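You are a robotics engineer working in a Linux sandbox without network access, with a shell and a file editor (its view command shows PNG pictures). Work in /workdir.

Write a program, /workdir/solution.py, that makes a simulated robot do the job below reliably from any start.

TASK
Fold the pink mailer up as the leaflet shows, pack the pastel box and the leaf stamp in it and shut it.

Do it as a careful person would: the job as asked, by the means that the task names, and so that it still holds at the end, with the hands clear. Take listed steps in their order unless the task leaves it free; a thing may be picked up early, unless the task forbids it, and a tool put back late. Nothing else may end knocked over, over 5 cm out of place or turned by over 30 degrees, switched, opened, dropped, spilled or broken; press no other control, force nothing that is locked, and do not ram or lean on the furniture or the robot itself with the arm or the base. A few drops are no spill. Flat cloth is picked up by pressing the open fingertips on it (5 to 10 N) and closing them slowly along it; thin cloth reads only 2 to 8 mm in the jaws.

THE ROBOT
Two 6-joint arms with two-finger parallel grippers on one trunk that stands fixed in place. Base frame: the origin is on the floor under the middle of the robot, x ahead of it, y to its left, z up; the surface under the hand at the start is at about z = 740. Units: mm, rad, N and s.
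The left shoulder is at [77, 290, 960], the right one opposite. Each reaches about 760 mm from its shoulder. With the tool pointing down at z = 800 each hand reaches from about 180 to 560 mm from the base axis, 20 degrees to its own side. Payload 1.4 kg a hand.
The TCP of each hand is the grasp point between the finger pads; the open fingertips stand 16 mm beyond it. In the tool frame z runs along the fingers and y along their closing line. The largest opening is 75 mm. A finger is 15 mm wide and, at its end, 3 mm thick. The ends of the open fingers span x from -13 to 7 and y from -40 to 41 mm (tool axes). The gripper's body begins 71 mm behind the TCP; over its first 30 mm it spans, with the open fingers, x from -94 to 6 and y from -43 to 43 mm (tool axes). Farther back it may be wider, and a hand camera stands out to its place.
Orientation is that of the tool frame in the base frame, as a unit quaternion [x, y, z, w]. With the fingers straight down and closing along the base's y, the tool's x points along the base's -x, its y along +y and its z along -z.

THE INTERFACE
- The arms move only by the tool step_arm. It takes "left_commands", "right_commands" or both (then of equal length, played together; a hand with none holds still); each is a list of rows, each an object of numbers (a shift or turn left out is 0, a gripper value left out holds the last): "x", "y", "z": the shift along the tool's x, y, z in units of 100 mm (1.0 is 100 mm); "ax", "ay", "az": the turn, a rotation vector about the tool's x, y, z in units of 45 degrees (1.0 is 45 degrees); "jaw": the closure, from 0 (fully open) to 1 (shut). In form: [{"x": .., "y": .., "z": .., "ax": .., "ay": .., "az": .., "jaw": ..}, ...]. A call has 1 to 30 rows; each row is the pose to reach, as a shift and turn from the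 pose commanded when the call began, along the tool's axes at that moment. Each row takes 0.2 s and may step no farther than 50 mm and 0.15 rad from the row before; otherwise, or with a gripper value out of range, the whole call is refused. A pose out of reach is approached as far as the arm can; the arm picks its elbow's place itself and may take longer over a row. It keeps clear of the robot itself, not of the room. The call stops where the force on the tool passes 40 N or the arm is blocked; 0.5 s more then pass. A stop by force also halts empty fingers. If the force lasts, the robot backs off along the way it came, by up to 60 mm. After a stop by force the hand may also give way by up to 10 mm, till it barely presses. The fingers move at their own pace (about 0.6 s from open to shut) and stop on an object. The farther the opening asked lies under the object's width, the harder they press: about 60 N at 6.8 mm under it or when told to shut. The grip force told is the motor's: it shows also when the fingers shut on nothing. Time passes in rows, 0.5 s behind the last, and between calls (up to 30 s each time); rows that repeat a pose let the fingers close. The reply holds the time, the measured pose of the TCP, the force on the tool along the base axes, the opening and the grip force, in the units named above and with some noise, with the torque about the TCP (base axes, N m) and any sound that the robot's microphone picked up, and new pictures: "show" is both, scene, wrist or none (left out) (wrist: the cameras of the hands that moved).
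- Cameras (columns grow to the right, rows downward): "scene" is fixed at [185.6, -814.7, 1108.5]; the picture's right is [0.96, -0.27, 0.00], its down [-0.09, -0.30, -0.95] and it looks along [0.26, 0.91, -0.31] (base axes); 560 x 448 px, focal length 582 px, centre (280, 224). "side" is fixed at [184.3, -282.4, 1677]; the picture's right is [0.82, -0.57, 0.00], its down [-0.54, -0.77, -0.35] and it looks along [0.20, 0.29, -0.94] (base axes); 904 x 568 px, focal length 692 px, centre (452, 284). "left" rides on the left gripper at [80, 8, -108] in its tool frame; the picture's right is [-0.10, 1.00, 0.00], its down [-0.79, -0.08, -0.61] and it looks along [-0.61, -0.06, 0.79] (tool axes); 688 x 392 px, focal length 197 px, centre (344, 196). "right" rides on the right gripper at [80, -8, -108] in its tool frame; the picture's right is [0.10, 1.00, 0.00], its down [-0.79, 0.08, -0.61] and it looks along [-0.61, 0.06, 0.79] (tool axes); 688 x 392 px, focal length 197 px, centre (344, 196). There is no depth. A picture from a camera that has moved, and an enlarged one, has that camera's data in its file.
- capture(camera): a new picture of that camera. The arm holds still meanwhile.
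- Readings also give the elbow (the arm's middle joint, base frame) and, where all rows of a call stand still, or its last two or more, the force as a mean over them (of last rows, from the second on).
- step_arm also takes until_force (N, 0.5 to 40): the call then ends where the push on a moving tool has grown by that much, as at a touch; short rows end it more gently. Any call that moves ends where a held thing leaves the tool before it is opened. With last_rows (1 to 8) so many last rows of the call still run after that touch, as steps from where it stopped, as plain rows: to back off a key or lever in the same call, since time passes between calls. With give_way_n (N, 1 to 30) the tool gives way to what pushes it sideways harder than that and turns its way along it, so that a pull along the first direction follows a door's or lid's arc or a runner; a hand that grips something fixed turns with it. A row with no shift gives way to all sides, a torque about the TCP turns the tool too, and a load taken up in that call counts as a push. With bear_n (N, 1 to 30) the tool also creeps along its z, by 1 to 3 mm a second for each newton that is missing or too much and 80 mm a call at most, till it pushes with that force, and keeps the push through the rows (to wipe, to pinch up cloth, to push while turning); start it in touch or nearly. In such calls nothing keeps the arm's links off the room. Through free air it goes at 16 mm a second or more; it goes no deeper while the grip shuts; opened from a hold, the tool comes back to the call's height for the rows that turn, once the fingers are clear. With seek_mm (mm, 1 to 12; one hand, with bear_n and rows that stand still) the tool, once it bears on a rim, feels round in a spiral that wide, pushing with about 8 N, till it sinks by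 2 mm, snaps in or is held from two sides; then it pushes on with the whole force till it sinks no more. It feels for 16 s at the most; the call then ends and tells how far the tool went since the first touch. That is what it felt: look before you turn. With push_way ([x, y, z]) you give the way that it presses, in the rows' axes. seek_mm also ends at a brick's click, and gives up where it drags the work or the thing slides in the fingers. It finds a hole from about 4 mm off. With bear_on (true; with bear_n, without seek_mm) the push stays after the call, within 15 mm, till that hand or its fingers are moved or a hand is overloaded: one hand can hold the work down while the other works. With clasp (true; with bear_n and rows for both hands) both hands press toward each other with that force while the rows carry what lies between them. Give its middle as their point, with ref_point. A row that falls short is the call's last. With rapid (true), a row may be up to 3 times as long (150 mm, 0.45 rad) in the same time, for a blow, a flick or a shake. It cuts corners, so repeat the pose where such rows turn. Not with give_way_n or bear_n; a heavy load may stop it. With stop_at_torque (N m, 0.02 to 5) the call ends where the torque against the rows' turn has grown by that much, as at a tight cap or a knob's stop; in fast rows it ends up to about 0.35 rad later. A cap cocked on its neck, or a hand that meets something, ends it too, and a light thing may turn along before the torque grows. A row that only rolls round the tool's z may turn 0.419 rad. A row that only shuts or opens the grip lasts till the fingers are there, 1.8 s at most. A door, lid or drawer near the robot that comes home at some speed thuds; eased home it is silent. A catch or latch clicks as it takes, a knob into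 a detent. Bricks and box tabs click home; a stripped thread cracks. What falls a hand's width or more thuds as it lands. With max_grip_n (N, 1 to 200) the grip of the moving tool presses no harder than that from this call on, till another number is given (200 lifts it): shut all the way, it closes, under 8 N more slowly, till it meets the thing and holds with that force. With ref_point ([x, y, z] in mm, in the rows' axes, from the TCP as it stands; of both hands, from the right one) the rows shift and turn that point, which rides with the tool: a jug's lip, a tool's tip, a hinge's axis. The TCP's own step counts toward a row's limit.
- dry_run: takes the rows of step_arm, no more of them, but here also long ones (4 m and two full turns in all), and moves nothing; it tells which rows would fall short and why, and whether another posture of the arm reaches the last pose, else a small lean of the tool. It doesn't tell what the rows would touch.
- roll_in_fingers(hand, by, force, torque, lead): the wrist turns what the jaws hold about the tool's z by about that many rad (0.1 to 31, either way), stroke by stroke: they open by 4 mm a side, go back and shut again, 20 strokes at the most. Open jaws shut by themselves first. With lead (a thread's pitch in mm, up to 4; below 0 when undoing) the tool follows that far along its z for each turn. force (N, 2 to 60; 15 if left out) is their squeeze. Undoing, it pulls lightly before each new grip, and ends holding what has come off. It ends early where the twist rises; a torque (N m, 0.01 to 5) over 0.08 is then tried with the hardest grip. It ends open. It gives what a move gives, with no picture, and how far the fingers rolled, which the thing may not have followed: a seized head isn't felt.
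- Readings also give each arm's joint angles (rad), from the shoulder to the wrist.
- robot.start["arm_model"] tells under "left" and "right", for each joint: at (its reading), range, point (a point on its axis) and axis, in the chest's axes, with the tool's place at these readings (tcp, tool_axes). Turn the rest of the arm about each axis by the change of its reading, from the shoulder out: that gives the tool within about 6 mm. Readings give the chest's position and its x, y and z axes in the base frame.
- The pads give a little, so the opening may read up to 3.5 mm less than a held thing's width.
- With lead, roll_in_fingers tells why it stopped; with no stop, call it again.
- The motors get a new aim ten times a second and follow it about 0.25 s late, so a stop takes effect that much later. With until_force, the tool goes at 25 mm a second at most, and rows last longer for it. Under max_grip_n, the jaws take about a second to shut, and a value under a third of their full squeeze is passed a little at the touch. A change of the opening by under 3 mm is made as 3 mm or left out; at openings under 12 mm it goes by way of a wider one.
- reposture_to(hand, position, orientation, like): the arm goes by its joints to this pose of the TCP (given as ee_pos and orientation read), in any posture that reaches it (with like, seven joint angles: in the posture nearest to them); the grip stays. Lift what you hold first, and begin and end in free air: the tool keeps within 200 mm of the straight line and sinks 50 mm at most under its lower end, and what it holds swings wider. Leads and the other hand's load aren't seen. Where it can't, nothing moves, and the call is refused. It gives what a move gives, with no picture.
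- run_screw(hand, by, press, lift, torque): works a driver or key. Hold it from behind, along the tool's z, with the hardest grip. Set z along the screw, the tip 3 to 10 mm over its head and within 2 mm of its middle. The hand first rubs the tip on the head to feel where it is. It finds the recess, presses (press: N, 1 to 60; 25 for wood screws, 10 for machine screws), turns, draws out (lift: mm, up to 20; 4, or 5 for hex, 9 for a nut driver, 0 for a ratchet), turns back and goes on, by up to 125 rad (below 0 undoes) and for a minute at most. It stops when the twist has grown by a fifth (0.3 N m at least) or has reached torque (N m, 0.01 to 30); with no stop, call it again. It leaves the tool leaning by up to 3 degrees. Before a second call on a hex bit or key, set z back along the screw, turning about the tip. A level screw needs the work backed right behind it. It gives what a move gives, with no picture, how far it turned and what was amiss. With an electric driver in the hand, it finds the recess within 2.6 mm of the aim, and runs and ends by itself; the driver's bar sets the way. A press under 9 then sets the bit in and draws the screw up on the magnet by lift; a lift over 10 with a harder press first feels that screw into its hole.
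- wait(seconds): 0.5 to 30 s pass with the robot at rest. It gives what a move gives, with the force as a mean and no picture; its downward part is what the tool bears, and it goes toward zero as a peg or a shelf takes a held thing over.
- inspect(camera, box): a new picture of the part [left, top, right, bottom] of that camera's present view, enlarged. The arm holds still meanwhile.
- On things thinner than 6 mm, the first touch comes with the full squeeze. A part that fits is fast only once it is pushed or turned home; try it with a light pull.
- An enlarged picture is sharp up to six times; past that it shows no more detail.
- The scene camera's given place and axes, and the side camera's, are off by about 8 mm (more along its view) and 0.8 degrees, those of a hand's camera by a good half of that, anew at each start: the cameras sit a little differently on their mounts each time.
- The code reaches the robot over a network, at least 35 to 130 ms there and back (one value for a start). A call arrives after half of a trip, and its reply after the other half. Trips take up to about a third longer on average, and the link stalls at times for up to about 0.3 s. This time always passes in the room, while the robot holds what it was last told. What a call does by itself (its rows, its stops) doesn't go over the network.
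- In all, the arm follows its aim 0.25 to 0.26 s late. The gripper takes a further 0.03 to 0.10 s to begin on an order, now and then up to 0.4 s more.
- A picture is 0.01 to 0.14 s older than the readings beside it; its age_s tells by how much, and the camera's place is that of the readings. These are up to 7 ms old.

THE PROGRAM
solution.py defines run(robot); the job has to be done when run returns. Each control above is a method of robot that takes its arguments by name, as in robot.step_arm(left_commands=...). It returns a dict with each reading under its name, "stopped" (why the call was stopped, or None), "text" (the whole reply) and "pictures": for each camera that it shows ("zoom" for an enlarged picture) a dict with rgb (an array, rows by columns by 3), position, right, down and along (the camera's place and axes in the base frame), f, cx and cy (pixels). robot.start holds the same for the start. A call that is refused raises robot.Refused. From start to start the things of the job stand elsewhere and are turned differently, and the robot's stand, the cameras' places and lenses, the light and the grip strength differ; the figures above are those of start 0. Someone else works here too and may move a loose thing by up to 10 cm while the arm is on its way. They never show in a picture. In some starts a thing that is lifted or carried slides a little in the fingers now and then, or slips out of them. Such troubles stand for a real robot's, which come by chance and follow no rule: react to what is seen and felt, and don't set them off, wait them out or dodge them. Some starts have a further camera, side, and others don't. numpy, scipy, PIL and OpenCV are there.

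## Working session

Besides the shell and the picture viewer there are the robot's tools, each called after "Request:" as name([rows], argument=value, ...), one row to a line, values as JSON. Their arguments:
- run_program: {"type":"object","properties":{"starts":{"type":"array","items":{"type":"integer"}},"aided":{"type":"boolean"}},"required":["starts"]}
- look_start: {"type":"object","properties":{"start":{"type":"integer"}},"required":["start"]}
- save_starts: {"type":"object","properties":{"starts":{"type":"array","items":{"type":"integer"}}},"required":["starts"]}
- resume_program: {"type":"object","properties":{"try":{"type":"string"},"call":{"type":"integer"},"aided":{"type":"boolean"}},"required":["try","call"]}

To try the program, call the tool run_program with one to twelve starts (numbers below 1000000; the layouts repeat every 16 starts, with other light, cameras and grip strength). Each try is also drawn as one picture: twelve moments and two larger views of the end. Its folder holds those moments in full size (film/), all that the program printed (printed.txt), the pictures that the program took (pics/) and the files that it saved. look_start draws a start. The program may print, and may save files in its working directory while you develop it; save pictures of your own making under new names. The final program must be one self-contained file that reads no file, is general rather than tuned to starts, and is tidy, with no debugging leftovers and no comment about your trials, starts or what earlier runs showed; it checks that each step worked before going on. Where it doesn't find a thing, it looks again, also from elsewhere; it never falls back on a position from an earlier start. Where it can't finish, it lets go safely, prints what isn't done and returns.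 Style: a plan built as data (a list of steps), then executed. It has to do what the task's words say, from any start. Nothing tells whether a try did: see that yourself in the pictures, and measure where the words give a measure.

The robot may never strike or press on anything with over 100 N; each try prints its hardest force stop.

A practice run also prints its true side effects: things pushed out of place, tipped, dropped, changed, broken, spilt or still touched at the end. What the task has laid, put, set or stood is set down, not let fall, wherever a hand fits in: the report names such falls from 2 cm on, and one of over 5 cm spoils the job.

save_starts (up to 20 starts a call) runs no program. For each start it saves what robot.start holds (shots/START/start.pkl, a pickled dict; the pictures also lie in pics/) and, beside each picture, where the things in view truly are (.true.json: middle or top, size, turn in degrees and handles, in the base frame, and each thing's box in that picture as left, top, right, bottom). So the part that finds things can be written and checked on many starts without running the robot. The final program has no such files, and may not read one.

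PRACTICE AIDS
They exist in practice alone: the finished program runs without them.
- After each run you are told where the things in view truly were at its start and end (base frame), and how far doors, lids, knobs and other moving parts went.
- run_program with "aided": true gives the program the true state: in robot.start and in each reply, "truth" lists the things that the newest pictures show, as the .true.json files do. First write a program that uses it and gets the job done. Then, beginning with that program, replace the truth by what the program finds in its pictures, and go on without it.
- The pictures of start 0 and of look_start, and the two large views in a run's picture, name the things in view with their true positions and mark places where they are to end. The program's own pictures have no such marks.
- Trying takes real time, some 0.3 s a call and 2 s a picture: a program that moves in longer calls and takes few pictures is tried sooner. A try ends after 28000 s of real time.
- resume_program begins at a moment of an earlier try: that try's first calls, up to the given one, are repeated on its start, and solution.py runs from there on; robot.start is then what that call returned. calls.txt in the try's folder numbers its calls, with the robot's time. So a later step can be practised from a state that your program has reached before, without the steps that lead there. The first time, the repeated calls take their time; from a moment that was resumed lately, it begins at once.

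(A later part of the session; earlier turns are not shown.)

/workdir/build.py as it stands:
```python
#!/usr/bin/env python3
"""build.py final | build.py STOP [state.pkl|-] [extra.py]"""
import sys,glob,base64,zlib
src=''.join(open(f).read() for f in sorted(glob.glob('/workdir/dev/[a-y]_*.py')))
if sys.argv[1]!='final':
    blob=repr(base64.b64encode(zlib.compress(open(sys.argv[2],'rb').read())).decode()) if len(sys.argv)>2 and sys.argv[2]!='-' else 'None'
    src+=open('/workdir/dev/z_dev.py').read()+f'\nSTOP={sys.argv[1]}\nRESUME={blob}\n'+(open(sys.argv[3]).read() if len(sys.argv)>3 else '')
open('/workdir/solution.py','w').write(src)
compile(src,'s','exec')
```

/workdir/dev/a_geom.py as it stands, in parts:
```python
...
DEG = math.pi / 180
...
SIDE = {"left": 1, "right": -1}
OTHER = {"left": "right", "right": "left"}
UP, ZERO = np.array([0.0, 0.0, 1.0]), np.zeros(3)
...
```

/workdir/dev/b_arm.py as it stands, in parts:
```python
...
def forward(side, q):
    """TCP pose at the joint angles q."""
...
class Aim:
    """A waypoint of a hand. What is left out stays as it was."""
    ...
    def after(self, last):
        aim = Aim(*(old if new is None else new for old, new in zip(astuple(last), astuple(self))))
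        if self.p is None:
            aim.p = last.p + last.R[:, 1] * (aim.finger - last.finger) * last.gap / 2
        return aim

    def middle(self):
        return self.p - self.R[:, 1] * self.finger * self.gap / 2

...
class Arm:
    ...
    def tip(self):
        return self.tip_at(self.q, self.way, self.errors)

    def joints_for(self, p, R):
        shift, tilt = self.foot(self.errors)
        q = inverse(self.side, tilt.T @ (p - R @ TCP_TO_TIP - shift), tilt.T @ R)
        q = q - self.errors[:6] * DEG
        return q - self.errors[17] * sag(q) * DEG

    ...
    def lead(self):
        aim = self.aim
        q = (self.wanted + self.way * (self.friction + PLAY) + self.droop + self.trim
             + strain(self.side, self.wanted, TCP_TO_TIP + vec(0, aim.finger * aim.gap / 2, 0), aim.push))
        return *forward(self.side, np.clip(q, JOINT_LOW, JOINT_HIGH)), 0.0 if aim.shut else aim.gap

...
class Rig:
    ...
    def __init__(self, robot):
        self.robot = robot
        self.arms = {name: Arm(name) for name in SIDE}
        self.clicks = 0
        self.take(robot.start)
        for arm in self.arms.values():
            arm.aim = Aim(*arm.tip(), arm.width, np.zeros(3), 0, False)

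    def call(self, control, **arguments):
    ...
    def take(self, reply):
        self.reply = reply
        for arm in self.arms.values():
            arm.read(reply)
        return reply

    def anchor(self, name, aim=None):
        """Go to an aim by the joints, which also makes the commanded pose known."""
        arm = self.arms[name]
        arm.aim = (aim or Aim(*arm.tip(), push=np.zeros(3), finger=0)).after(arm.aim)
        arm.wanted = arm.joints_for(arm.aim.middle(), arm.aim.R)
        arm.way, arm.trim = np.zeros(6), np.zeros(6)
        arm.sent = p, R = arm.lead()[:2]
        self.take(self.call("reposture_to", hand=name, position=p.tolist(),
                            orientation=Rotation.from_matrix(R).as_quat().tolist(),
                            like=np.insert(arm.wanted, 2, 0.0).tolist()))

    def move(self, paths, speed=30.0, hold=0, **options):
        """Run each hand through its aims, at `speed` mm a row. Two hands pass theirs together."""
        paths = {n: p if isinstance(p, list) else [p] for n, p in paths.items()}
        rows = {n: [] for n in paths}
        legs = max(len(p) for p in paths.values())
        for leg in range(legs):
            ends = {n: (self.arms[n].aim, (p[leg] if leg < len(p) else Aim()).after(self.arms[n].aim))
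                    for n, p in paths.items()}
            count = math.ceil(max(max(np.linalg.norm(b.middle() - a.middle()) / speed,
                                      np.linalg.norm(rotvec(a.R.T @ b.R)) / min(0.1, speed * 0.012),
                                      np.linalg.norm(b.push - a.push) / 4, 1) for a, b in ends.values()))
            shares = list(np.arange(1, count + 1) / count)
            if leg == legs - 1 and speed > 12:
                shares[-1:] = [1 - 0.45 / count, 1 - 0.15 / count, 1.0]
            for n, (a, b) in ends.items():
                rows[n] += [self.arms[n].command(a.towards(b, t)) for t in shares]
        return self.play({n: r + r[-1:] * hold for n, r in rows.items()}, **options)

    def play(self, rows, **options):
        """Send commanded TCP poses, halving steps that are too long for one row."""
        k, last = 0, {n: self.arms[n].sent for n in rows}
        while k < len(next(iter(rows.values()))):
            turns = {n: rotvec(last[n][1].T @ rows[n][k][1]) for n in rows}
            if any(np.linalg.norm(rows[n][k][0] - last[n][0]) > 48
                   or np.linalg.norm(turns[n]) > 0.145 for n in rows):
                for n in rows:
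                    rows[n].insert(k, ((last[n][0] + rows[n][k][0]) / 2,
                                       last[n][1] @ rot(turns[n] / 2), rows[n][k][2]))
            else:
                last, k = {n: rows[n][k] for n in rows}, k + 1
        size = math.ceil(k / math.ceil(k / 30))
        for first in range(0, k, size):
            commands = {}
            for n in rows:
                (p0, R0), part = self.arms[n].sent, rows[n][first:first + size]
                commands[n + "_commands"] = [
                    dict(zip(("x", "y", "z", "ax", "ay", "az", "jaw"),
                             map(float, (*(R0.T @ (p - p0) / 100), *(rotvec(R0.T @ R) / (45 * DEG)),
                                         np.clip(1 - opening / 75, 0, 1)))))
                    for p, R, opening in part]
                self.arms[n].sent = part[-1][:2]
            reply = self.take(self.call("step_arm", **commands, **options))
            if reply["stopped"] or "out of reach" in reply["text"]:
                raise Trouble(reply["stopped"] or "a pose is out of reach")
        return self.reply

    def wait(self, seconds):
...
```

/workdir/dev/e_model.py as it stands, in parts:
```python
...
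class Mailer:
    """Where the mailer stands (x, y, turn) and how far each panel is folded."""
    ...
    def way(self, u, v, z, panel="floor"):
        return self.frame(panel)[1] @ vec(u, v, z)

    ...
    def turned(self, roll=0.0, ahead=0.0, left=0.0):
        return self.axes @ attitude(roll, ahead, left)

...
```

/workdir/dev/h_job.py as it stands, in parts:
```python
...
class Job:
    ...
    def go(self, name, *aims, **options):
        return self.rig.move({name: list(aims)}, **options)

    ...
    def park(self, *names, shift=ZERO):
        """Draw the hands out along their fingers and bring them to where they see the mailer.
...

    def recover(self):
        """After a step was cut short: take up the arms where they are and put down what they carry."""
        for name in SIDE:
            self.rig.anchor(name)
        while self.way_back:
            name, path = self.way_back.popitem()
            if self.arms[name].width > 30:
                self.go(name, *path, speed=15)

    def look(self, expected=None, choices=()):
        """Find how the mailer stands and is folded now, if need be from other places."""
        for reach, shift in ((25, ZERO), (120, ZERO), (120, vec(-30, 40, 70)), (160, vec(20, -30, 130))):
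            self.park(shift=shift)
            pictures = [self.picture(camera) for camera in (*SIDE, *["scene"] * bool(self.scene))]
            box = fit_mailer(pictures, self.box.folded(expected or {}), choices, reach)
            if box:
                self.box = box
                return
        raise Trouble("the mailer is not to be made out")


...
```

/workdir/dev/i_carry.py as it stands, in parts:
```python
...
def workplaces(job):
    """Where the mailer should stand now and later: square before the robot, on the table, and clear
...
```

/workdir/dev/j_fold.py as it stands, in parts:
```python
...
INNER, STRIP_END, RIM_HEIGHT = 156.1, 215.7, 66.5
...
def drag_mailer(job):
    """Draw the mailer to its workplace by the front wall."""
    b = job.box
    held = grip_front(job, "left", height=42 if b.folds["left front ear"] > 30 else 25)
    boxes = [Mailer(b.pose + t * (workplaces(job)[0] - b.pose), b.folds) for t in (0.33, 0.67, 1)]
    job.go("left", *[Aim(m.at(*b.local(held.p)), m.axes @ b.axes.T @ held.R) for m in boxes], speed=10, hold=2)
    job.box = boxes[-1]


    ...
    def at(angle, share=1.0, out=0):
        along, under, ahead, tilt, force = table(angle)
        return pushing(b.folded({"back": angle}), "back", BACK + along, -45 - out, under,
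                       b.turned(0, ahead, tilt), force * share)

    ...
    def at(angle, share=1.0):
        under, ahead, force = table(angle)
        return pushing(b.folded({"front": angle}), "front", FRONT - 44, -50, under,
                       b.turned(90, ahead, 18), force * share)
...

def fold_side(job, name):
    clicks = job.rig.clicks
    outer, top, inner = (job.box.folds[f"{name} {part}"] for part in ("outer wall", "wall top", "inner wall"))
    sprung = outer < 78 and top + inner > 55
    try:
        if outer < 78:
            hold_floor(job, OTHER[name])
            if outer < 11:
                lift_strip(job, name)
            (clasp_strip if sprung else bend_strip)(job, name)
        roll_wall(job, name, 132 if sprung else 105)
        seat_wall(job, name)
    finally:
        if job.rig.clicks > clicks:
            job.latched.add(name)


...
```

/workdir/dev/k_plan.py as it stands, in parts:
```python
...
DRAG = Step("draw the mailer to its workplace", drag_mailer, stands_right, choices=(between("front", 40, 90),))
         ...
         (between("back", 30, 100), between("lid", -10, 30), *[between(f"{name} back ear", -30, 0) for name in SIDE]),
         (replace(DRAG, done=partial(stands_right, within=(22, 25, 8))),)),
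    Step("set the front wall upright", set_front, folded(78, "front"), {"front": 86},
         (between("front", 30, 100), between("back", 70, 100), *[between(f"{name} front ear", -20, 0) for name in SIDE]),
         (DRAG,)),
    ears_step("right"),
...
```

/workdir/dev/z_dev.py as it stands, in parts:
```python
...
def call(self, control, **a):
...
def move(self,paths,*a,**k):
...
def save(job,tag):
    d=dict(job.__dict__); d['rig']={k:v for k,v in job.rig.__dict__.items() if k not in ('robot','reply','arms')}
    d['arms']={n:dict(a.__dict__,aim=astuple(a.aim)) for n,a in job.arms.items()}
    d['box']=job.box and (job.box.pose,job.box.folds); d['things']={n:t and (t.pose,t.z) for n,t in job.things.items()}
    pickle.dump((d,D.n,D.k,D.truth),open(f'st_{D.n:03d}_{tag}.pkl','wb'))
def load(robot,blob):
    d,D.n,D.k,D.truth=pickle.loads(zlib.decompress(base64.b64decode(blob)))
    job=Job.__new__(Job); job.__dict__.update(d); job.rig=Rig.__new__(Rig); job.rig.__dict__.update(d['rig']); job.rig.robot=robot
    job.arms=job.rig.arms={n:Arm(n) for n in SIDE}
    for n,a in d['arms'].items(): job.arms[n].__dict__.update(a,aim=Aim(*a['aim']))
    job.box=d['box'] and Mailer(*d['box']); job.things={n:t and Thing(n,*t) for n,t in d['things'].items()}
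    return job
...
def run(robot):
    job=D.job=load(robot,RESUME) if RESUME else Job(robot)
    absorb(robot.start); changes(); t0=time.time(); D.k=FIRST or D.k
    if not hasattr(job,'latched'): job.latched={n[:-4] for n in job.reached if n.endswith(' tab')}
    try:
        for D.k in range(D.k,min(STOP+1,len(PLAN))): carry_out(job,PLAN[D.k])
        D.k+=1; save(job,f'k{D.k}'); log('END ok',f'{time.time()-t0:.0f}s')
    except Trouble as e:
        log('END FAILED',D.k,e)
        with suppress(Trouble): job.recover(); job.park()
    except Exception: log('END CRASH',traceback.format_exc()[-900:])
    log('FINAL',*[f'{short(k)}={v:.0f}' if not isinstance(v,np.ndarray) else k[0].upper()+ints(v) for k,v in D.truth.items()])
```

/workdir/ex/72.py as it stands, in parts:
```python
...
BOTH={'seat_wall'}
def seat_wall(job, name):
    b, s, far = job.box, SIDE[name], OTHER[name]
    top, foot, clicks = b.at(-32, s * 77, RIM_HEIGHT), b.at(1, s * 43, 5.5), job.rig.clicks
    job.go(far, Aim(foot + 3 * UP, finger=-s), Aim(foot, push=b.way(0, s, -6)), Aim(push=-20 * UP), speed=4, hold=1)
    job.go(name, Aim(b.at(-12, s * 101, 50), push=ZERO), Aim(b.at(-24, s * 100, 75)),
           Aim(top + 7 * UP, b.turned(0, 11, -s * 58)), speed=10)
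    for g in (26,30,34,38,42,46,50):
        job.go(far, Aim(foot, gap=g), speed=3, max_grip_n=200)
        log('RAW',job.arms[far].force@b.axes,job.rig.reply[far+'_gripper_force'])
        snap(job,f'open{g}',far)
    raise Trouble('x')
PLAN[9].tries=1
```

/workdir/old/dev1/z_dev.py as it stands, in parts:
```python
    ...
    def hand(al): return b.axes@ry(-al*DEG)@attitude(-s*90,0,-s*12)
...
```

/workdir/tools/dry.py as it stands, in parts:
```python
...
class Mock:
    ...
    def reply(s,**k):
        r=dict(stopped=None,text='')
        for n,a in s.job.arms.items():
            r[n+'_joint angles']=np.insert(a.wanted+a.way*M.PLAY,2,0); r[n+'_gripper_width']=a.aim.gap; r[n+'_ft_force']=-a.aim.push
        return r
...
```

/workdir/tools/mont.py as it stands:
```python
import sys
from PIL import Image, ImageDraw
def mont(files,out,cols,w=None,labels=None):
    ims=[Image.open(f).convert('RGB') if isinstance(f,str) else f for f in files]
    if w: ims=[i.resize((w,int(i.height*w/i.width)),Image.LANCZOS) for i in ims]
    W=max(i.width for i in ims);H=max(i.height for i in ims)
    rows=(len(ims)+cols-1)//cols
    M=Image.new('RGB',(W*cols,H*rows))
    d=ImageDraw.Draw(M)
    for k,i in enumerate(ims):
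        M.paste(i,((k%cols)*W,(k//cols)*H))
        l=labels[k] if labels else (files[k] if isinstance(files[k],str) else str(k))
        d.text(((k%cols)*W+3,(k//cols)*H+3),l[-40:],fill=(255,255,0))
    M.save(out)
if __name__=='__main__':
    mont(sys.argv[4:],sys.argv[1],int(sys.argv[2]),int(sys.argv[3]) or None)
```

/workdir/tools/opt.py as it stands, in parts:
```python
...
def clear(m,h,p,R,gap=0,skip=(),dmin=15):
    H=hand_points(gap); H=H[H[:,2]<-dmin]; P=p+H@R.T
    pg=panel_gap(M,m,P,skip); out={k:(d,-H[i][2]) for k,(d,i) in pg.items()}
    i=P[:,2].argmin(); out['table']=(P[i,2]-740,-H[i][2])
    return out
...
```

Request:
resume_program(try="065_start0", call=307, aided=true)

```text
start 0: the program ran to its end; ended at 825 s after 55 calls; force stops 1, the hardest at 40 N; side effects: none; picture: runs/072_start0/film.png
truly, at the start (base frame, mm): pink mailer middle [389.0, -2.0, 741.0], turned -70.0 degrees; pastel box middle [403.0, 214.0, 749.0], turned 124.0 degrees; pink mailer inside top [392.0, 0.0, 743.0], turned -70.0 degrees; leaf stamp middle [378.0, -318.0, 749.0], turned -18.0 degrees; pink mailer right front ear middle [350.0, -130.0, 741.0], turned to -0.0 degrees (shut 90.0, open 0.0); pink mailer right wall top middle [441.0, -145.0, 741.0], turned to -0.0 degrees (shut 90.0, open 0.0); pink mailer right outer wall middle [430.0, -113.0, 741.0], turned to -0.0 degrees (shut 90.0, open 0.0); pink mailer right inner wall middle [453.0, -176.0, 741.0], turned to -0.0 degrees (shut 90.0, open 0.0); pink mailer left wall top middle [336.0, 142.0, 741.0], turned to 0.0 degrees (shut 90.0, open 0.0); pink mailer left outer wall middle [348.0, 110.0, 741.0], turned to -0.0 degrees (shut 90.0, open 0.0); pink mailer left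 inner wall middle [325.0, 173.0, 741.0], turned to 0.0 degrees (shut 90.0, open 0.0); pink mailer left front ear middle [276.0, 72.0, 741.0], turned to -0.0 degrees (shut 90.0, open 0.0); pink mailer front wall middle [312.0, -30.0, 741.0], turned to 0.0 degrees (shut 90.0, open 0.0); pink mailer right back ear middle [501.0, -75.0, 741.0], turned to 0.0 degrees (shut 90.0, open 0.0); pink mailer left back ear middle [427.0, 127.0, 741.0], turned to 0.0 degrees (shut 90.0, open 0.0); pink mailer back wall middle [466.0, 27.0, 741.0], turned to -0.0 degrees (shut 90.0, open 0.0)
truly, at the end (base frame, mm): pink mailer middle [380.0, 36.0, 741.0], turned -98.0 degrees; pastel box middle [480.0, 256.0, 749.0], turned 91.0 degrees; pink mailer inside top [384.0, 35.0, 743.0], turned -98.0 degrees; leaf stamp middle [376.0, -355.0, 749.0], turned 1.0 degrees; pink mailer right lid wing middle [426.0, -71.0, 852.0], turned to 0.3 degrees (shut 90.0, open 0.0); pink mailer left wall top middle [397.0, 159.0, 793.0], turned to 58.0 degrees (shut 90.0, open 0.0); pink mailer left inner wall middle [393.0, 132.0, 809.0], turned to 43.2 degrees (shut 90.0, open 0.0); pink mailer right inner wall middle [356.0, -149.0, 742.0], turned to -0.1 degrees (shut 90.0, open 0.0); pink mailer right wall top middle [360.0, -116.0, 742.0], turned to 0.7 degrees (shut 90.0, open 0.0); pink mailer left lid wing middle [452.0, 126.0, 852.0], turned to 0.8 degrees (shut 90.0, open 0.0); pink mailer left outer wall middle [395.0, 142.0, 766.0], turned to 51.8 degrees (shut 90.0, open 0.0); pink mailer left front ear middle [361.0, 125.0, 772.0], turned to 88.1 degrees (shut 90.0, open 0.0); pink mailer right back ear middle [400.0, -54.0, 772.0], turned to 85.5 degrees (shut 90.0, open 0.0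); pink mailer right outer wall middle [365.0, -82.0, 742.0], turned to 0.0 degrees (shut 90.0, open 0.0); pink mailer right front ear middle [339.0, -46.0, 772.0], turned to 87.3 degrees (shut 90.0, open 0.0); pink mailer left back ear middle [423.0, 118.0, 772.0], turned to 84.7 degrees (shut 90.0, open 0.0)
truly, parts that move: pink mailer right front ear turns from 90 (shut) to 0 (open) degrees: -0 at the start, -0 to 87.6 on the way, 87.3 at the end; pink mailer right wall top turns from 90 (shut) to 0 (open) degrees: -0 at the start, -0 to 1.6 on the way, 0.7 at the end; pink mailer right outer wall turns from 90 (shut) to 0 (open) degrees: -0 at the start, -0.2 to 1.6 on the way, 0 at the end; pink mailer right inner wall turns from 90 (shut) to 0 (open) degrees: -0 at the start, -0.1 to -0 on the way, -0.1 at the end; pink mailer left wall top turns from 90 (shut) to 0 (open) degrees: 0 at the start, 0 to 98.4 on the way, 58 at the end; pink mailer left outer wall turns from 90 (shut) to 0 (open) degrees: -0 at the start, -0 to 90.4 on the way, 51.8 at the end; pink mailer left inner wall turns from 90 (shut) to 0 (open) degrees: 0 at the start, 0 to 80.3 on the way, 43.2 at the end; pink mailer left front ear turns from 90 (shut) to 0 (open) degrees: -0 at the start, -0 to 89.9 on the way, 88.1 at the end
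roll the left side wall over its ears: stopped in row 1 (right hand): the force on the tool passed its limit at 40 N (the readings are from after the stop); the commanded pose is now the measured one
```

```bash
cd /workdir; ./lg '.' 072 | cut -c1-210 | tail -32; ls runs/072_start0/*.jpg
```

```text
[322] grip_front 8 M384,9,-4,0 F=90 | L -54,45,40 m -2,1,-2 f 0,0,1 w2.8
[323] drag_mailer 5 M375,4,0,1 F=89 | L -66,34,43 m 0,0,1 f 0,0,1 w2.8
[324] let_go 4 B=86 | L -52,44,42 m 0,0,0 f 0,1,2 w24.5
[328] LOOK 379,-1,0 err [2.5 -4.8 0.3] F=88-0 lbe=84+4 rbe=86+5 1s
[328]64s STEP 9 roll the left side wall over its ears
[330] hold_floor 3 | R -1,-35,6 m -6,-2,-2 f 2,1,-18 w20.6 F19
[331] lift_strip 9 | L -24,225,12 m 0,0,1 f 0,0,0 w59.5
[332] lift_strip 10 | L -30,226,0 m -5,1,0 f 0,0,-4 w59.5
[333] lift_strip 11 | L -28,215,0 m -4,0,0 f 0,-4,-3 w59.8
[335] lift_strip 12 lt=12 lo=35 li=11 | L -26,177,86 m -2,-6,0 f 0,-2,0 w59.8
[336] lift_strip 13 lt=1 lo=14 li=1 | L -24,229,41 m 0,-1,2 f 0,0,0 w59.5
[337] bend_strip 5 | L -17,203,8 m -1,-1,0 f 0,0,0
[338] bend_strip 6 lt=76 lo=90 li=11 lbe=89 | L -19,61,68 m -3,1,-2 f 0,0,-3
[339] roll_wall 7 lt=79 | R -11,32,85 m -1,-1,-2 f 0,0,-1
[340] roll_wall 9 lt=96 lfe=90 | R -12,33,53 m -2,-1,-3 f 0,0,0
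[341] roll_wall 10 | L -9,92,44 m -1,0,-1 f 0,-1,0
[342] roll_wall 13 M377,3,0,0 lt=98 li=61 | R -9,61,24 m -3,2,0 f 1,2,-1 w22.0
[343] seat_wall 3 M379,4,0,0 | L -7,94,43 m 1,2,-2 f -1,-1,1 | R -5,34,-1 m -6,-9,-7 f 1,2,-21 w21.3 F26
[344] seat_wall 4 | L -33,78,73 m -1,1,-1 f 0,0,0 | R -5,35,-1 m -6,-8,-7 f 2,2,-21 w21.3 F25
[345] seat_wall 7 li=64 | L -33,78,73 m -1,1,-1 f 0,0,0 | R -5,36,1 m -6,-8,-5 f 2,3,-23 w25.2 F25
[345] RAW [-3. -4.2 24.5] 0.0
[347] seat_wall 7 lt=91 li=73 | L -33,78,73 m -1,1,-1 f 0,0,0 | R -4,37,3 m -5,-7,-3 f 3,4,-24 w28.3 F23
[347] RAW [-3. -4.4 22.1] 0.1
[349] seat_wall 7 lt=86 li=80 | L -33,78,73 m -1,1,-1 f 0,0,0 | R -4,36,3 m -5,-8,-4 f 3,4,-24 w31.8 F23
[349] RAW [-1.8 -4.2 23. ] 0.1
[351] TEXT stopped in row 1 (right hand): the force on the tool passed its limit at 40 N (the readings are from after the stop); the commanded pose is now the measured one
[351] seat_wall 7 M381,32,-7,0 lt=77 lo=87 li=64 | L -33,78,73 m -1,1,-1 f 0,0,0 | R 6,46,14 m 5,1,8 f 2,2,-25 w34.6
[351] TROUBLE stopped in row 1 (right hand): the force on the tool passed its limit at 40 N (the readings are from after the stop); the commanded pose is now the measured one
[355] park 12 M380,36,-8,0 lt=58 lo=52 li=43 lfe=88 lbe=85 | R -27,-200,129 m -1,0,-1 f 0,0,0
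[358] LOOK 384,32,-8 err [4. -4. 0.3] F=88-2 B=86-0 lbe=85+4 lo=52+0 lt=58-9 li=43+13 rbe=86+4 2s
[358] END FAILED 9 could not roll the left side wall over its ears
[362] FINAL M380,36,-8,0 P480,256,749,91,0 L376,-355,749,1,0 rfe=87 rt=1 ro=0 ri=-0 lt=58 lo=52 li=43 lfe=88 F=88 rbe=86 lbe=85 B=86 lw=1 L=0 rw=0 T=-0
runs/072_start0/s346_open26.jpg
runs/072_start0/s348_open30.jpg
runs/072_start0/s350_open34.jpg
```

```bash
cd /workdir; python3 tools/mont.py v/a.png 3 620 runs/072_start0/s346_open26.jpg runs/072_start0/s348_open30.jpg runs/072_start0/s350_open34.jpg
```

```text
(no output)
```

View /workdir/v/a.png

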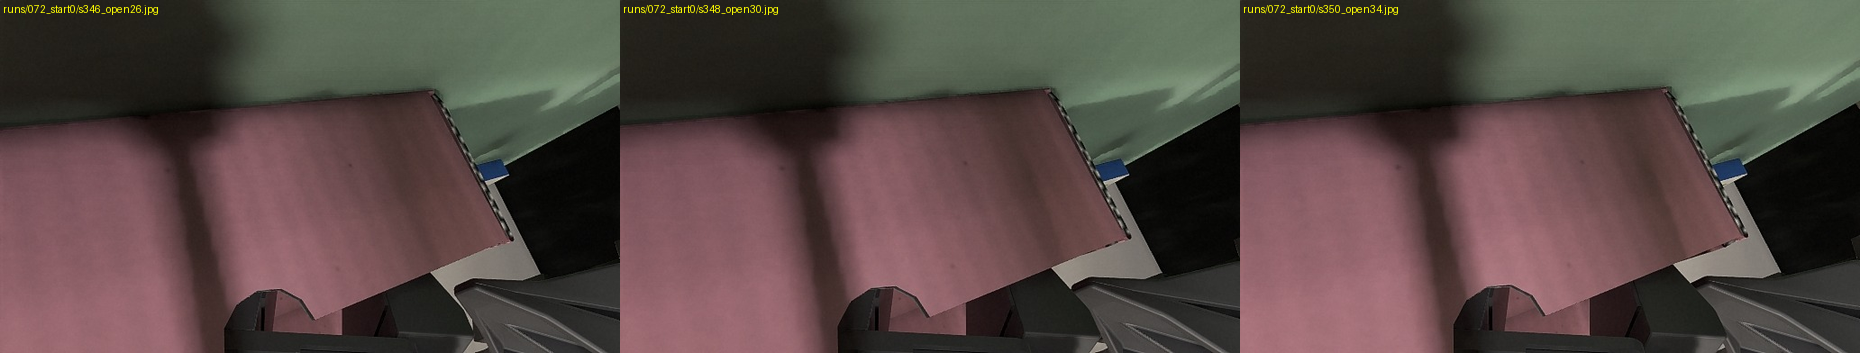

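```bash
cd /workdir; python3 - <<'E'
import sys; sys.path.append('tools'); from ed import *
cut('    def anchor(self, name, aim=None):','    def move(self, paths','''    def anchor(self, name):
        """Aim at where the hand stands, and tell the arm so: this makes the commanded pose known."""
        arm = self.arms[name]
        arm.aim = Aim(*arm.tip(), push=ZERO, finger=0).after(arm.aim)
        arm.wanted = arm.joints_for(arm.aim.middle(), arm.aim.R)
        arm.way, arm.trim = np.zeros(6), np.zeros(6)
        p, R = arm.lead()[:2]
        with suppress(Trouble):
            self.take(self.call("reposture_to", hand=name, position=p.tolist(),
                                orientation=Rotation.from_matrix(R).as_quat().tolist(),
                                like=np.insert(arm.wanted, 2, 0.0).tolist()))
            arm.sent = p, R

''')
rep('''            if reply["stopped"] or "out of reach" in reply["text"]:
''','''            if reply["stopped"] or "out of reach" in reply["text"]:
                for n in rows:
                    self.arms[n].sent = forward(SIDE[n], self.arms[n].q)
''')
rep('''            arm.aim = Aim(*arm.tip(), arm.width, np.zeros(3), 0, False)
''','''            arm.aim, arm.sent = Aim(*arm.tip(), arm.width, ZERO, 0, False), forward(arm.side, arm.q)
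''')
cut('    def recover(self):','    def look(self','''    def recover(self):
        """After a step was cut short: put down what the hands carry, and draw them clear."""
        pushes = {name: np.linalg.norm(arm.aim.push) for name, arm in self.arms.items()}
        for name in sorted(SIDE, key=pushes.get):
            self.rig.anchor(name)
            path = self.way_back.pop(name, None)
            if path and self.arms[name].width > 30:
                self.go(name, *path, speed=15)
            self.park(name)
            self.rig.anchor(name)

''')
rep('''            with suppress(Trouble):
                job.recover()
                job.park()
            return''','''            with suppress(Trouble):
                job.recover()
            return''')
rep("         (replace(DRAG, done=partial(stands_right, within=(22, 25, 8))),)),","         (DRAG,)),")
rep('''    boxes = [Mailer(b.pose + t * (workplaces(job)[0] - b.pose), b.folds) for t in (0.33, 0.67, 1)]''',
'''    goal = workplaces(job)[0] - (24 * math.cos(b.folds["front"] * DEG), 0, 0)     # the wall will spring back
    boxes = [Mailer(b.pose + t * (goal - b.pose), b.folds) for t in (0.33, 0.67, 1)]''')
cut('def seat_wall(job, name):','def fold_side','''def seat_wall(job, name):
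    """The far hand stands one finger on the floor and opens, which pushes the inner wall home against
    the near hand. That one then presses the wall's top till the tab clicks into its slot."""
    b, s, far = job.box, SIDE[name], OTHER[name]
    top, foot, clicks = b.at(-32, s * 77, RIM_HEIGHT), b.at(1, s * 43, 5.5), job.rig.clicks

    def spread(gap):
        job.go(far, *[Aim(foot, gap=g) for g in np.arange(gap, job.arms[far].aim.gap, -3.5)[::-1] for _ in range(2)],
               speed=3, hold=1, max_grip_n=36)

    def squeeze(force, down):
        job.rig.move({far: Aim(push=b.way(0, s * force, -down)), name: Aim(push=b.way(0, -s * force, 0))}, speed=4)
    job.go(far, Aim(foot + 3 * UP, finger=-s), Aim(foot, push=b.way(0, s, -6)), Aim(push=-16 * UP), speed=4, hold=1)
    job.go(name, Aim(b.at(-6, s * 92, 28)), speed=6)
    squeeze(11, 16)
    spread(50)
    squeeze(0, 19)
    job.go(name, Aim(b.at(-12, s * 101, 50)), Aim(b.at(-24, s * 100, 75)),
           Aim(top + 7 * UP, b.turned(0, 11, -s * 58)), speed=10)
    for gap, beside in ((55, 0), (60, 3), (None, -2)):
        job.go(name, Aim(top + b.way(0, s * beside, 0), push=-4 * UP), Aim(push=-25 * UP), speed=3, hold=2)
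        job.go(far, Aim(gap=job.arms[far].width - 7), speed=3, hold=5, max_grip_n=3)
        if job.rig.clicks > clicks or not gap:
            break
        job.go(name, Aim(push=ZERO), Aim(top + 8 * UP), speed=10)
        spread(gap)
    job.go(far, Aim(foot, gap=12), Aim(push=ZERO), Aim(gap=0, finger=0), Aim(b.at(-22, s * 12, 50)),
           Aim(b.at(-25, -s * 40, 100)), speed=15, max_grip_n=200)


''')
E
cat > ex/73.py <<'E'
BOTH={'seat_wall','spread','squeeze'}
E
./build.py 16 runs/072_start0/st_328_k9.pkl ex/73.py
```

```text
(no output)
```

Request:
resume_program(try="072_start0", call=328, aided=true)

```text
start 0: the program ran to its end; ended at 1342 s after 248 calls; force stops 0; side effects: none; picture: runs/073_start0/film.png
truly, at the start (base frame, mm): pink mailer middle [389.0, -2.0, 741.0], turned -70.0 degrees; pastel box middle [403.0, 214.0, 749.0], turned 124.0 degrees; pink mailer inside top [392.0, 0.0, 743.0], turned -70.0 degrees; leaf stamp middle [378.0, -318.0, 749.0], turned -18.0 degrees; pink mailer right front ear middle [350.0, -130.0, 741.0], turned to -0.0 degrees (shut 90.0, open 0.0); pink mailer right wall top middle [441.0, -145.0, 741.0], turned to -0.0 degrees (shut 90.0, open 0.0); pink mailer right outer wall middle [430.0, -113.0, 741.0], turned to -0.0 degrees (shut 90.0, open 0.0); pink mailer right inner wall middle [453.0, -176.0, 741.0], turned to -0.0 degrees (shut 90.0, open 0.0); pink mailer left wall top middle [336.0, 142.0, 741.0], turned to 0.0 degrees (shut 90.0, open 0.0); pink mailer left outer wall middle [348.0, 110.0, 741.0], turned to -0.0 degrees (shut 90.0, open 0.0); pink mailer left inner wall middle [325.0, 173.0, 741.0], turned to 0.0 degrees (shut 90.0, open 0.0); pink mailer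 left front ear middle [276.0, 72.0, 741.0], turned to -0.0 degrees (shut 90.0, open 0.0); pink mailer front wall middle [312.0, -30.0, 741.0], turned to 0.0 degrees (shut 90.0, open 0.0); pink mailer right back ear middle [501.0, -75.0, 741.0], turned to 0.0 degrees (shut 90.0, open 0.0); pink mailer left back ear middle [427.0, 127.0, 741.0], turned to 0.0 degrees (shut 90.0, open 0.0); pink mailer back wall middle [466.0, 27.0, 741.0], turned to -0.0 degrees (shut 90.0, open 0.0)
truly, at the end (base frame, mm): pink mailer middle [390.0, 120.0, 741.0], turned -65.0 degrees; pastel box middle [386.0, 118.0, 752.0], turned 107.0 degrees; pink mailer inside top [394.0, 122.0, 743.0], turned -65.0 degrees; leaf stamp middle [376.0, -355.0, 749.0], turned 1.0 degrees; pink mailer left lid wing middle [409.0, 220.0, 856.0], turned to 74.3 degrees (shut 90.0, open 0.0); pink mailer left wall top middle [354.0, 197.0, 802.0], turned to 92.5 degrees (shut 90.0, open 0.0); pink mailer left back ear middle [381.0, 210.0, 771.0], turned to 89.4 degrees (shut 90.0, open 0.0); pink mailer left outer wall middle [353.0, 200.0, 772.0], turned to 89.5 degrees (shut 90.0, open 0.0); pink mailer left inner wall middle [356.0, 194.0, 773.0], turned to 86.8 degrees (shut 90.0, open 0.0); pink mailer left front ear middle [328.0, 185.0, 771.0], turned to 89.4 degrees (shut 90.0, open 0.0); pink mailer tuck flap middle [467.0, 156.0, 908.0], turned to 73.2 degrees (shut 90.0, open 0.0); pink mailer lid middle [460.0, 153.0, 845.0], turned to -30.7 degrees (shut 90.0, open 0.0); pink mailer back wall middle [437.0, 142.0, 772.0], turned to 89.7 degrees (shut 90.0, open 0.0); pink mailer front wall middle [343.0, 98.0, 772.0], turned to 89.4 degrees (shut 90.0, open 0.0); pink mailer right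 front ear middle [399.0, 31.0, 771.0], turned to 89.4 degrees (shut 90.0, open 0.0); pink mailer right wall top middle [426.0, 43.0, 802.0], turned to 92.6 degrees (shut 90.0, open 0.0)
truly, parts that move: pink mailer right front ear turns from 90 (shut) to 0 (open) degrees: -0 at the start, -0 to 90 on the way, 89.4 at the end; pink mailer right wall top turns from 90 (shut) to 0 (open) degrees: -0 at the start, -0 to 99.3 on the way, 92.6 at the end; pink mailer right outer wall turns from 90 (shut) to 0 (open) degrees: -0 at the start, -0.2 to 90.4 on the way, 89.5 at the end; pink mailer right inner wall turns from 90 (shut) to 0 (open) degrees: -0 at the start, -0 to 110 on the way, 86.7 at the end; pink mailer left wall top turns from 90 (shut) to 0 (open) degrees: 0 at the start, 0 to 98.2 on the way, 92.5 at the end; pink mailer left outer wall turns from 90 (shut) to 0 (open) degrees: -0 at the start, -0 to 90.4 on the way, 89.5 at the end; pink mailer left inner wall turns from 90 (shut) to 0 (open) degrees: 0 at the start, 0 to 110.5 on the way, 86.8 at the end; pink mailer left front ear turns from 90 (shut) to 0 (open) degrees: -0 at the start, -0 to 90 on the way, 89.4 at the end
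pack the pastel box: the pastel box is not to be made out
```

```bash
cd /workdir; ./lg 'STEP|LOOK|FIND|TROUB|END|TEXT|FINAL|seat_wall|spread|squeeze|carry|pack|hold_rim' 073 | cut -c1-190 | tail -110
```

```text
== runs/073_start0
[328]56s STEP 9 roll the left side wall over its ears
[343] seat_wall 12 M378,4,0,0 | L -7,93,43 m 1,1,-2 f -1,-1,1 | R -2,36,4 m -3,-7,-2 f 2,4,-20 w21.7 F24
[344] seat_wall 13 | L -7,93,27 m -1,1,-1 f 0,-1,1 | R -2,36,4 m -3,-7,-2 f 2,4,-20 w21.7 F25
[345] squeeze 1 | L -7,91,28 m -1,-1,0 f 0,-10,1 | R -5,41,6 m -6,-2,0 f 2,13,-19 w22.0 F30
[346] spread 1 lt=70 li=110 | L -8,91,29 m -2,-1,1 f 0,-11,0 | R -4,40,5 m -4,-4,-1 f 3,14,-20 w45.5 F24
[347] squeeze 1 | L -6,94,27 m 0,2,-1 f 0,-1,0 | R -3,35,3 m -3,-10,-4 f 3,4,-23 w45.8 F22
[348] seat_wall 17 | L -33,77,74 m -1,0,1 f 0,0,1 | R -3,35,3 m -3,-10,-4 f 3,4,-23 w46.2 F20
[349] TEXT heard: click
[349] seat_wall 20 lt=82 li=98 | L -38,81,58 m -6,4,-8 f 1,-1,-24 F27 | R -3,34,3 m -3,-10,-4 f 3,4,-23 w46.2 F19
[350] seat_wall 21 lt=95 li=86 B=88 | L -38,80,57 m -6,3,-9 f 0,0,-24 F25 | R -4,34,1 m -5,-9,-5 f 2,3,-23 w39.2 F23
[351] seat_wall 26 | L -38,80,58 m -6,3,-9 f 0,0,-24 F24 | R -22,-39,101 m 3,1,1 f 0,0,0
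[357] LOOK 382,1,-1 err [3.4 -4. -0.5] F=89-0 B=89-0 lo=90+1 lt=94-3 li=86+4 rbe=86+3 2s
[357]152s STEP 10 roll the right side wall over its ears
[372] seat_wall 12 M381,6,1,0 | L -6,-36,5 m -7,7,-1 f 4,-4,-22 w21.3 F25 | R -7,-91,46 m 1,1,1 f 0,1,1
[373] seat_wall 13 | L -5,-35,4 m -6,8,-2 f 4,-4,-22 w21.3 F24 | R -7,-91,27 m -1,1,-1 f 0,0,2
[374] squeeze 1 | L -5,-41,7 m -6,2,2 f 3,-14,-21 w21.7 F30 | R -9,-89,28 m -3,3,0 f 0,9,2
[375] spread 1 rt=70 ri=110 | L -4,-40,7 m -4,5,0 f 3,-14,-21 w45.1 F23 | R -8,-89,28 m -2,3,0 f 0,10,1
[376] squeeze 1 | L -5,-34,3 m -5,11,-3 f 3,-4,-24 w45.5 F19 | R -5,-92,27 m 1,0,-1 f 0,-1,1
[377] seat_wall 17 | L -6,-34,3 m -6,10,-3 f 3,-4,-24 w45.8 F21 | R -30,-77,73 m 2,0,0 f 0,0,0
[378] TEXT heard: click
[378] seat_wall 20 rt=81 ri=99 | L -5,-34,3 m -5,11,-3 f 3,-4,-24 w46.2 F17 | R -34,-80,59 m -2,-3,-8 f 0,0,-23 F25
[379] seat_wall 21 rt=95 ri=85 | L -6,-34,3 m -7,9,-3 f 3,-3,-24 w38.8 F24 | R -33,-80,57 m -1,-3,-9 f 0,-1,-23 F24
[380] seat_wall 26 | L -24,39,102 m 1,-1,2 f 0,0,0 | R -34,-80,57 m -2,-3,-10 f 0,-1,-23 F23
[386] LOOK 385,1,0 err [2.9 -4.5 -0.7] F=89-0 B=89-1 li=86+3 rfe=89-4 ro=90+0 rt=95-4 ri=85+4 2s
[386]239s STEP 11 fold the left wing
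[398] LOOK 385,1,0 err [3.4 -4.1 0. ] L=-2-1 lw=94-4 li=86+3 rfe=89-4 ri=86+3 2s
[398]293s STEP 12 fold the right wing
[410] LOOK 389,1,1 err [3.6 -3.9 -0.4] L=-2-0 lw=94-4 rfe=89-4 rw=91-2 ri=86+3 2s
[410]343s STEP 13 draw the mailer to its workplace
[418] LOOK 377,2,0 err [3.7 -3.9 -0.6] F=90-0 lw=93-4 rfe=89-4 ri=86+3 2s
[418]360s STEP 13 fold the tuck flap
[433] LOOK 380,3,1 err [4.3 -4.2 0.3] L=-25+0 T=77+2 lw=93-4 rfe=89-4 ri=86+3 2s
[433]443s STEP 14 pack the pastel box
[435] FIND pastel box 485,252,90 err [5.1 -3.9] -0.6
[436] hold_rim 4 | R 10,-90,61 m -2,-4,-6 f 0,1,-16 F20
[437] carry 4 | L 110,247,37 m 0,0,2 f 0,0,-1 w74.9
[439] carry 6 | L 110,248,11 m 0,1,1 f 0,0,-1 w64.8
[440] carry 9 | L 111,248,10 m 0,1,0 f 0,0,0 w51.4
[441] carry 15 P478,256,758,91,0 | L 107,249,18 m -3,2,-2 f 0,0,1 w51.4
[442] carry 15 P325,203,764,92,0 | L -47,200,22 m -2,0,0 f 0,0,0 w51.4
[443] carry 15 P326,203,832,92,0 | L -47,200,89 m -2,0,-1 f 0,0,1 w51.4
[444] carry 15 P334,20,830,92,0 | L -43,16,89 m -3,1,-1 f 0,0,1 w51.4
[445] carry 15 P374,12,827,92,0 | L -2,7,86 m -2,1,-2 f 0,0,1 w51.4
[450] carry 15 P376,13,756,92,1 L=-27 | L 0,7,16 m 0,1,-1 f 0,0,0 w51.4
[451] carry 20 P376,13,752,92,0 rt=93 | L -1,8,12 m -1,2,-1 f 0,0,-2 w51.4
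[452] carry 22 | L 1,7,32 m 1,1,-1 f 0,0,0 w56.3
[453] carry 24 L=-29 T=80 | L 1,7,106 m 1,1,-2 f 0,0,0 w20.6
[454] pack 13 | L -45,151,126 m 0,1,1 f 0,0,-1 w20.6
[460] LOOK 380,5,1 err [3.9 -4.5 0.1] lw=93-4 rfe=89-4 2s
[461] packed 3 | L -37,-14,115 m -2,1,0 f 0,0,0 w18.9
[462] FIND pastel box None
[463] packed 5 | L -39,170,135 m 1,0,0 f 0,0,0 w18.9
[464]514s STEP 14 pack the pastel box
[466] FIND pastel box 384,13,100 err [7.5 -2.2] 7.9
[467] hold_rim 4 | R 10,-89,61 m -2,-4,-5 f 1,0,-16 F20
[468] carry 4 | L 3,8,39 m 0,0,1 f 0,0,0 w74.5
[469] carry 6 | L 3,9,16 m 0,1,3 f 0,-1,-2 w64.4
[470] carry 9 P380,15,752,93,0 | L 4,8,15 m 0,0,2 f 0,0,-1 w53.5
[471] carry 15 P375,20,755,93,2 | L -1,14,17 m -5,6,-6 f 0,0,1 w53.5
[472] carry 15 P378,17,761,84,1 | L 2,11,23 m -2,3,-2 f 0,0,1 w53.5
[473] carry 15 P377,18,823,84,1 | L 2,12,85 m -2,4,-5 f 0,0,2 w53.5
[474] carry 15 P334,22,826,84,1 | L -41,16,88 m -1,1,-2 f 0,0,1 w53.5
[475] carry 15 P373,13,824,83,1 | L -2,7,85 m -2,1,-3 f 0,0,1 w53.5
[480] carry 15 P373,14,753,84,1 | L -3,7,16 m -3,1,-1 f 0,0,0 w53.5
[481] carry 20 | L -3,8,15 m -3,2,2 f 1,0,-3 w53.5
[482] carry 22 | L 0,6,32 m 0,0,-1 f 0,0,0 w56.3
[483] carry 24 | L 0,6,106 m 0,0,-2 f 0,0,0 w20.6
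[484] pack 13 | L -44,149,126 m 1,-1,1 f 0,0,0 w20.6
[490] LOOK 379,7,1 err [3.4 -4.4 -0.6] L=-31+3 lw=93-4 rfe=89-4 1s
[491] packed 3 | L -36,-14,115 m -1,1,0 f 0,0,0 w21.0
[492] FIND pastel box None
[493] packed 5 | L -38,170,135 m 2,0,0 f 0,0,0 w21.0
[494]583s STEP 14 pack the pastel box
[496] FIND pastel box 378,15,93 err [4.9 -0.7] 7.6
[497] hold_rim 4 | R 10,-90,61 m -2,-4,-6 f 0,0,-16 F20
[498] carry 4 | L -2,9,38 m 0,1,0 f 0,0,0 w74.9
[499] carry 6 | L 0,6,16 m 2,-2,3 f 0,0,-1 w64.8
[500] carry 9 | L -1,8,14 m 0,0,1 f 0,0,0 w53.9
[501] carry 15 P369,21,755,85,2 | L -6,14,16 m -5,5,-7 f 0,0,2 w53.9
[502] carry 15 P372,17,762,83,1 | L -3,10,23 m -1,1,-2 f 0,0,1 w53.9
[503] carry 15 P372,18,826,83,1 | L -3,11,86 m -2,2,-4 f 0,0,1 w53.9
[504] carry 15 P334,23,828,83,1 | L -41,16,89 m -1,1,-1 f 0,0,0 w53.9
[505] carry 15 P373,16,824,83,1 | L -2,8,85 m -2,2,-3 f 0,0,1 w53.9
[510] carry 15 P371,14,754,83,1 | L -4,6,16 m -4,0,-1 f 0,0,1 w53.9
[511] carry 20 P370,14,752,83,1 | L -5,7,14 m -5,1,1 f 1,0,-3 w53.9
[512] carry 22 P370,15,752,85,0 M374,13,3,0 | L -1,5,32 m -1,-1,-1 f 0,0,0 w57.0
[513] carry 24 | L -2,5,107 m -2,-1,-1 f 0,1,1 w19.9
[514] pack 13 | L -44,149,126 m 1,-1,1 f 0,0,0 w19.9
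[520] LOOK 377,9,3 err [3.1 -4.2 -0.1] lw=93-3 rfe=89-4 1s
[521] packed 3 | L -35,-14,114 m 0,1,-1 f 0,0,0 w19.9
[522] FIND pastel box None
[523] packed 5 | L -39,171,136 m 1,1,1 f 0,0,-1 w19.9
[524]645s STEP 14 pack the pastel box
[526] FIND pastel box None
[532] FIND pastel box 384,39,92 err [4.5 -3.6] -1.3
[536] FIND pastel box None
[542] FIND pastel box 389,75,99 err [3.6 -4.2] -0.6
[546] FIND pastel box None
[552] FIND pastel box 389,108,105 err [3.9 -5.5] -1.3
[556] FIND pastel box None
[557] TROUBLE the pastel box is not to be made out
[564] LOOK failed 25
[567] LOOK 394,116,25 err [3.9 -3.9 -0.3] T=73+6 lw=74+16 rfe=89-4 1s
[568] packed 3 | L -36,-14,114 m -1,1,-1 f 0,0,0 w21.0
[569] FIND pastel box None
[570] packed 5 | L -38,170,137 m 2,0,2 f 0,0,-2 w21.0
[572] END FAILED 14 could not pack the pastel box
[576] FINAL M390,120,25,0 P386,118,752,107,0 L376,-355,749,1,0 rfe=89 rt=93 ro=90 ri=87 lt=92 lo=90 li=87 lfe=89 F=89 rbe=89 lbe=89 B=90 lw=74 L=-31 rw=91 T=73
```

```bash
cd /workdir; cat > /tmp/f.py <<'E'
import pickle,sys,io,numpy as np
from PIL import Image
ims=[]
for f in sys.argv[1:]:
    d=pickle.load(open(f,'rb'))
    for p in d['pics']: ims.append(np.array(Image.open(io.BytesIO(p['png']))))
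H=max(i.shape[0] for i in ims); W=max(i.shape[1] for i in ims); c=2 if len(ims)>1 else 1
out=np.zeros(((len(ims)+c-1)//c*H,c*W,3),np.uint8)
for k,i in enumerate(ims): out[k//c*H:k//c*H+i.shape[0],k%c*W:k%c*W+i.shape[1]]=i
Image.fromarray(out).save('v/a.png')
E
cp /tmp/f.py tools/pp.py; python3 tools/pp.py runs/073_start0/find_462p.pkl runs/073_start0/find_466p.pkl runs/073_start0/look_460.pkl
```

```text
(no output)
```

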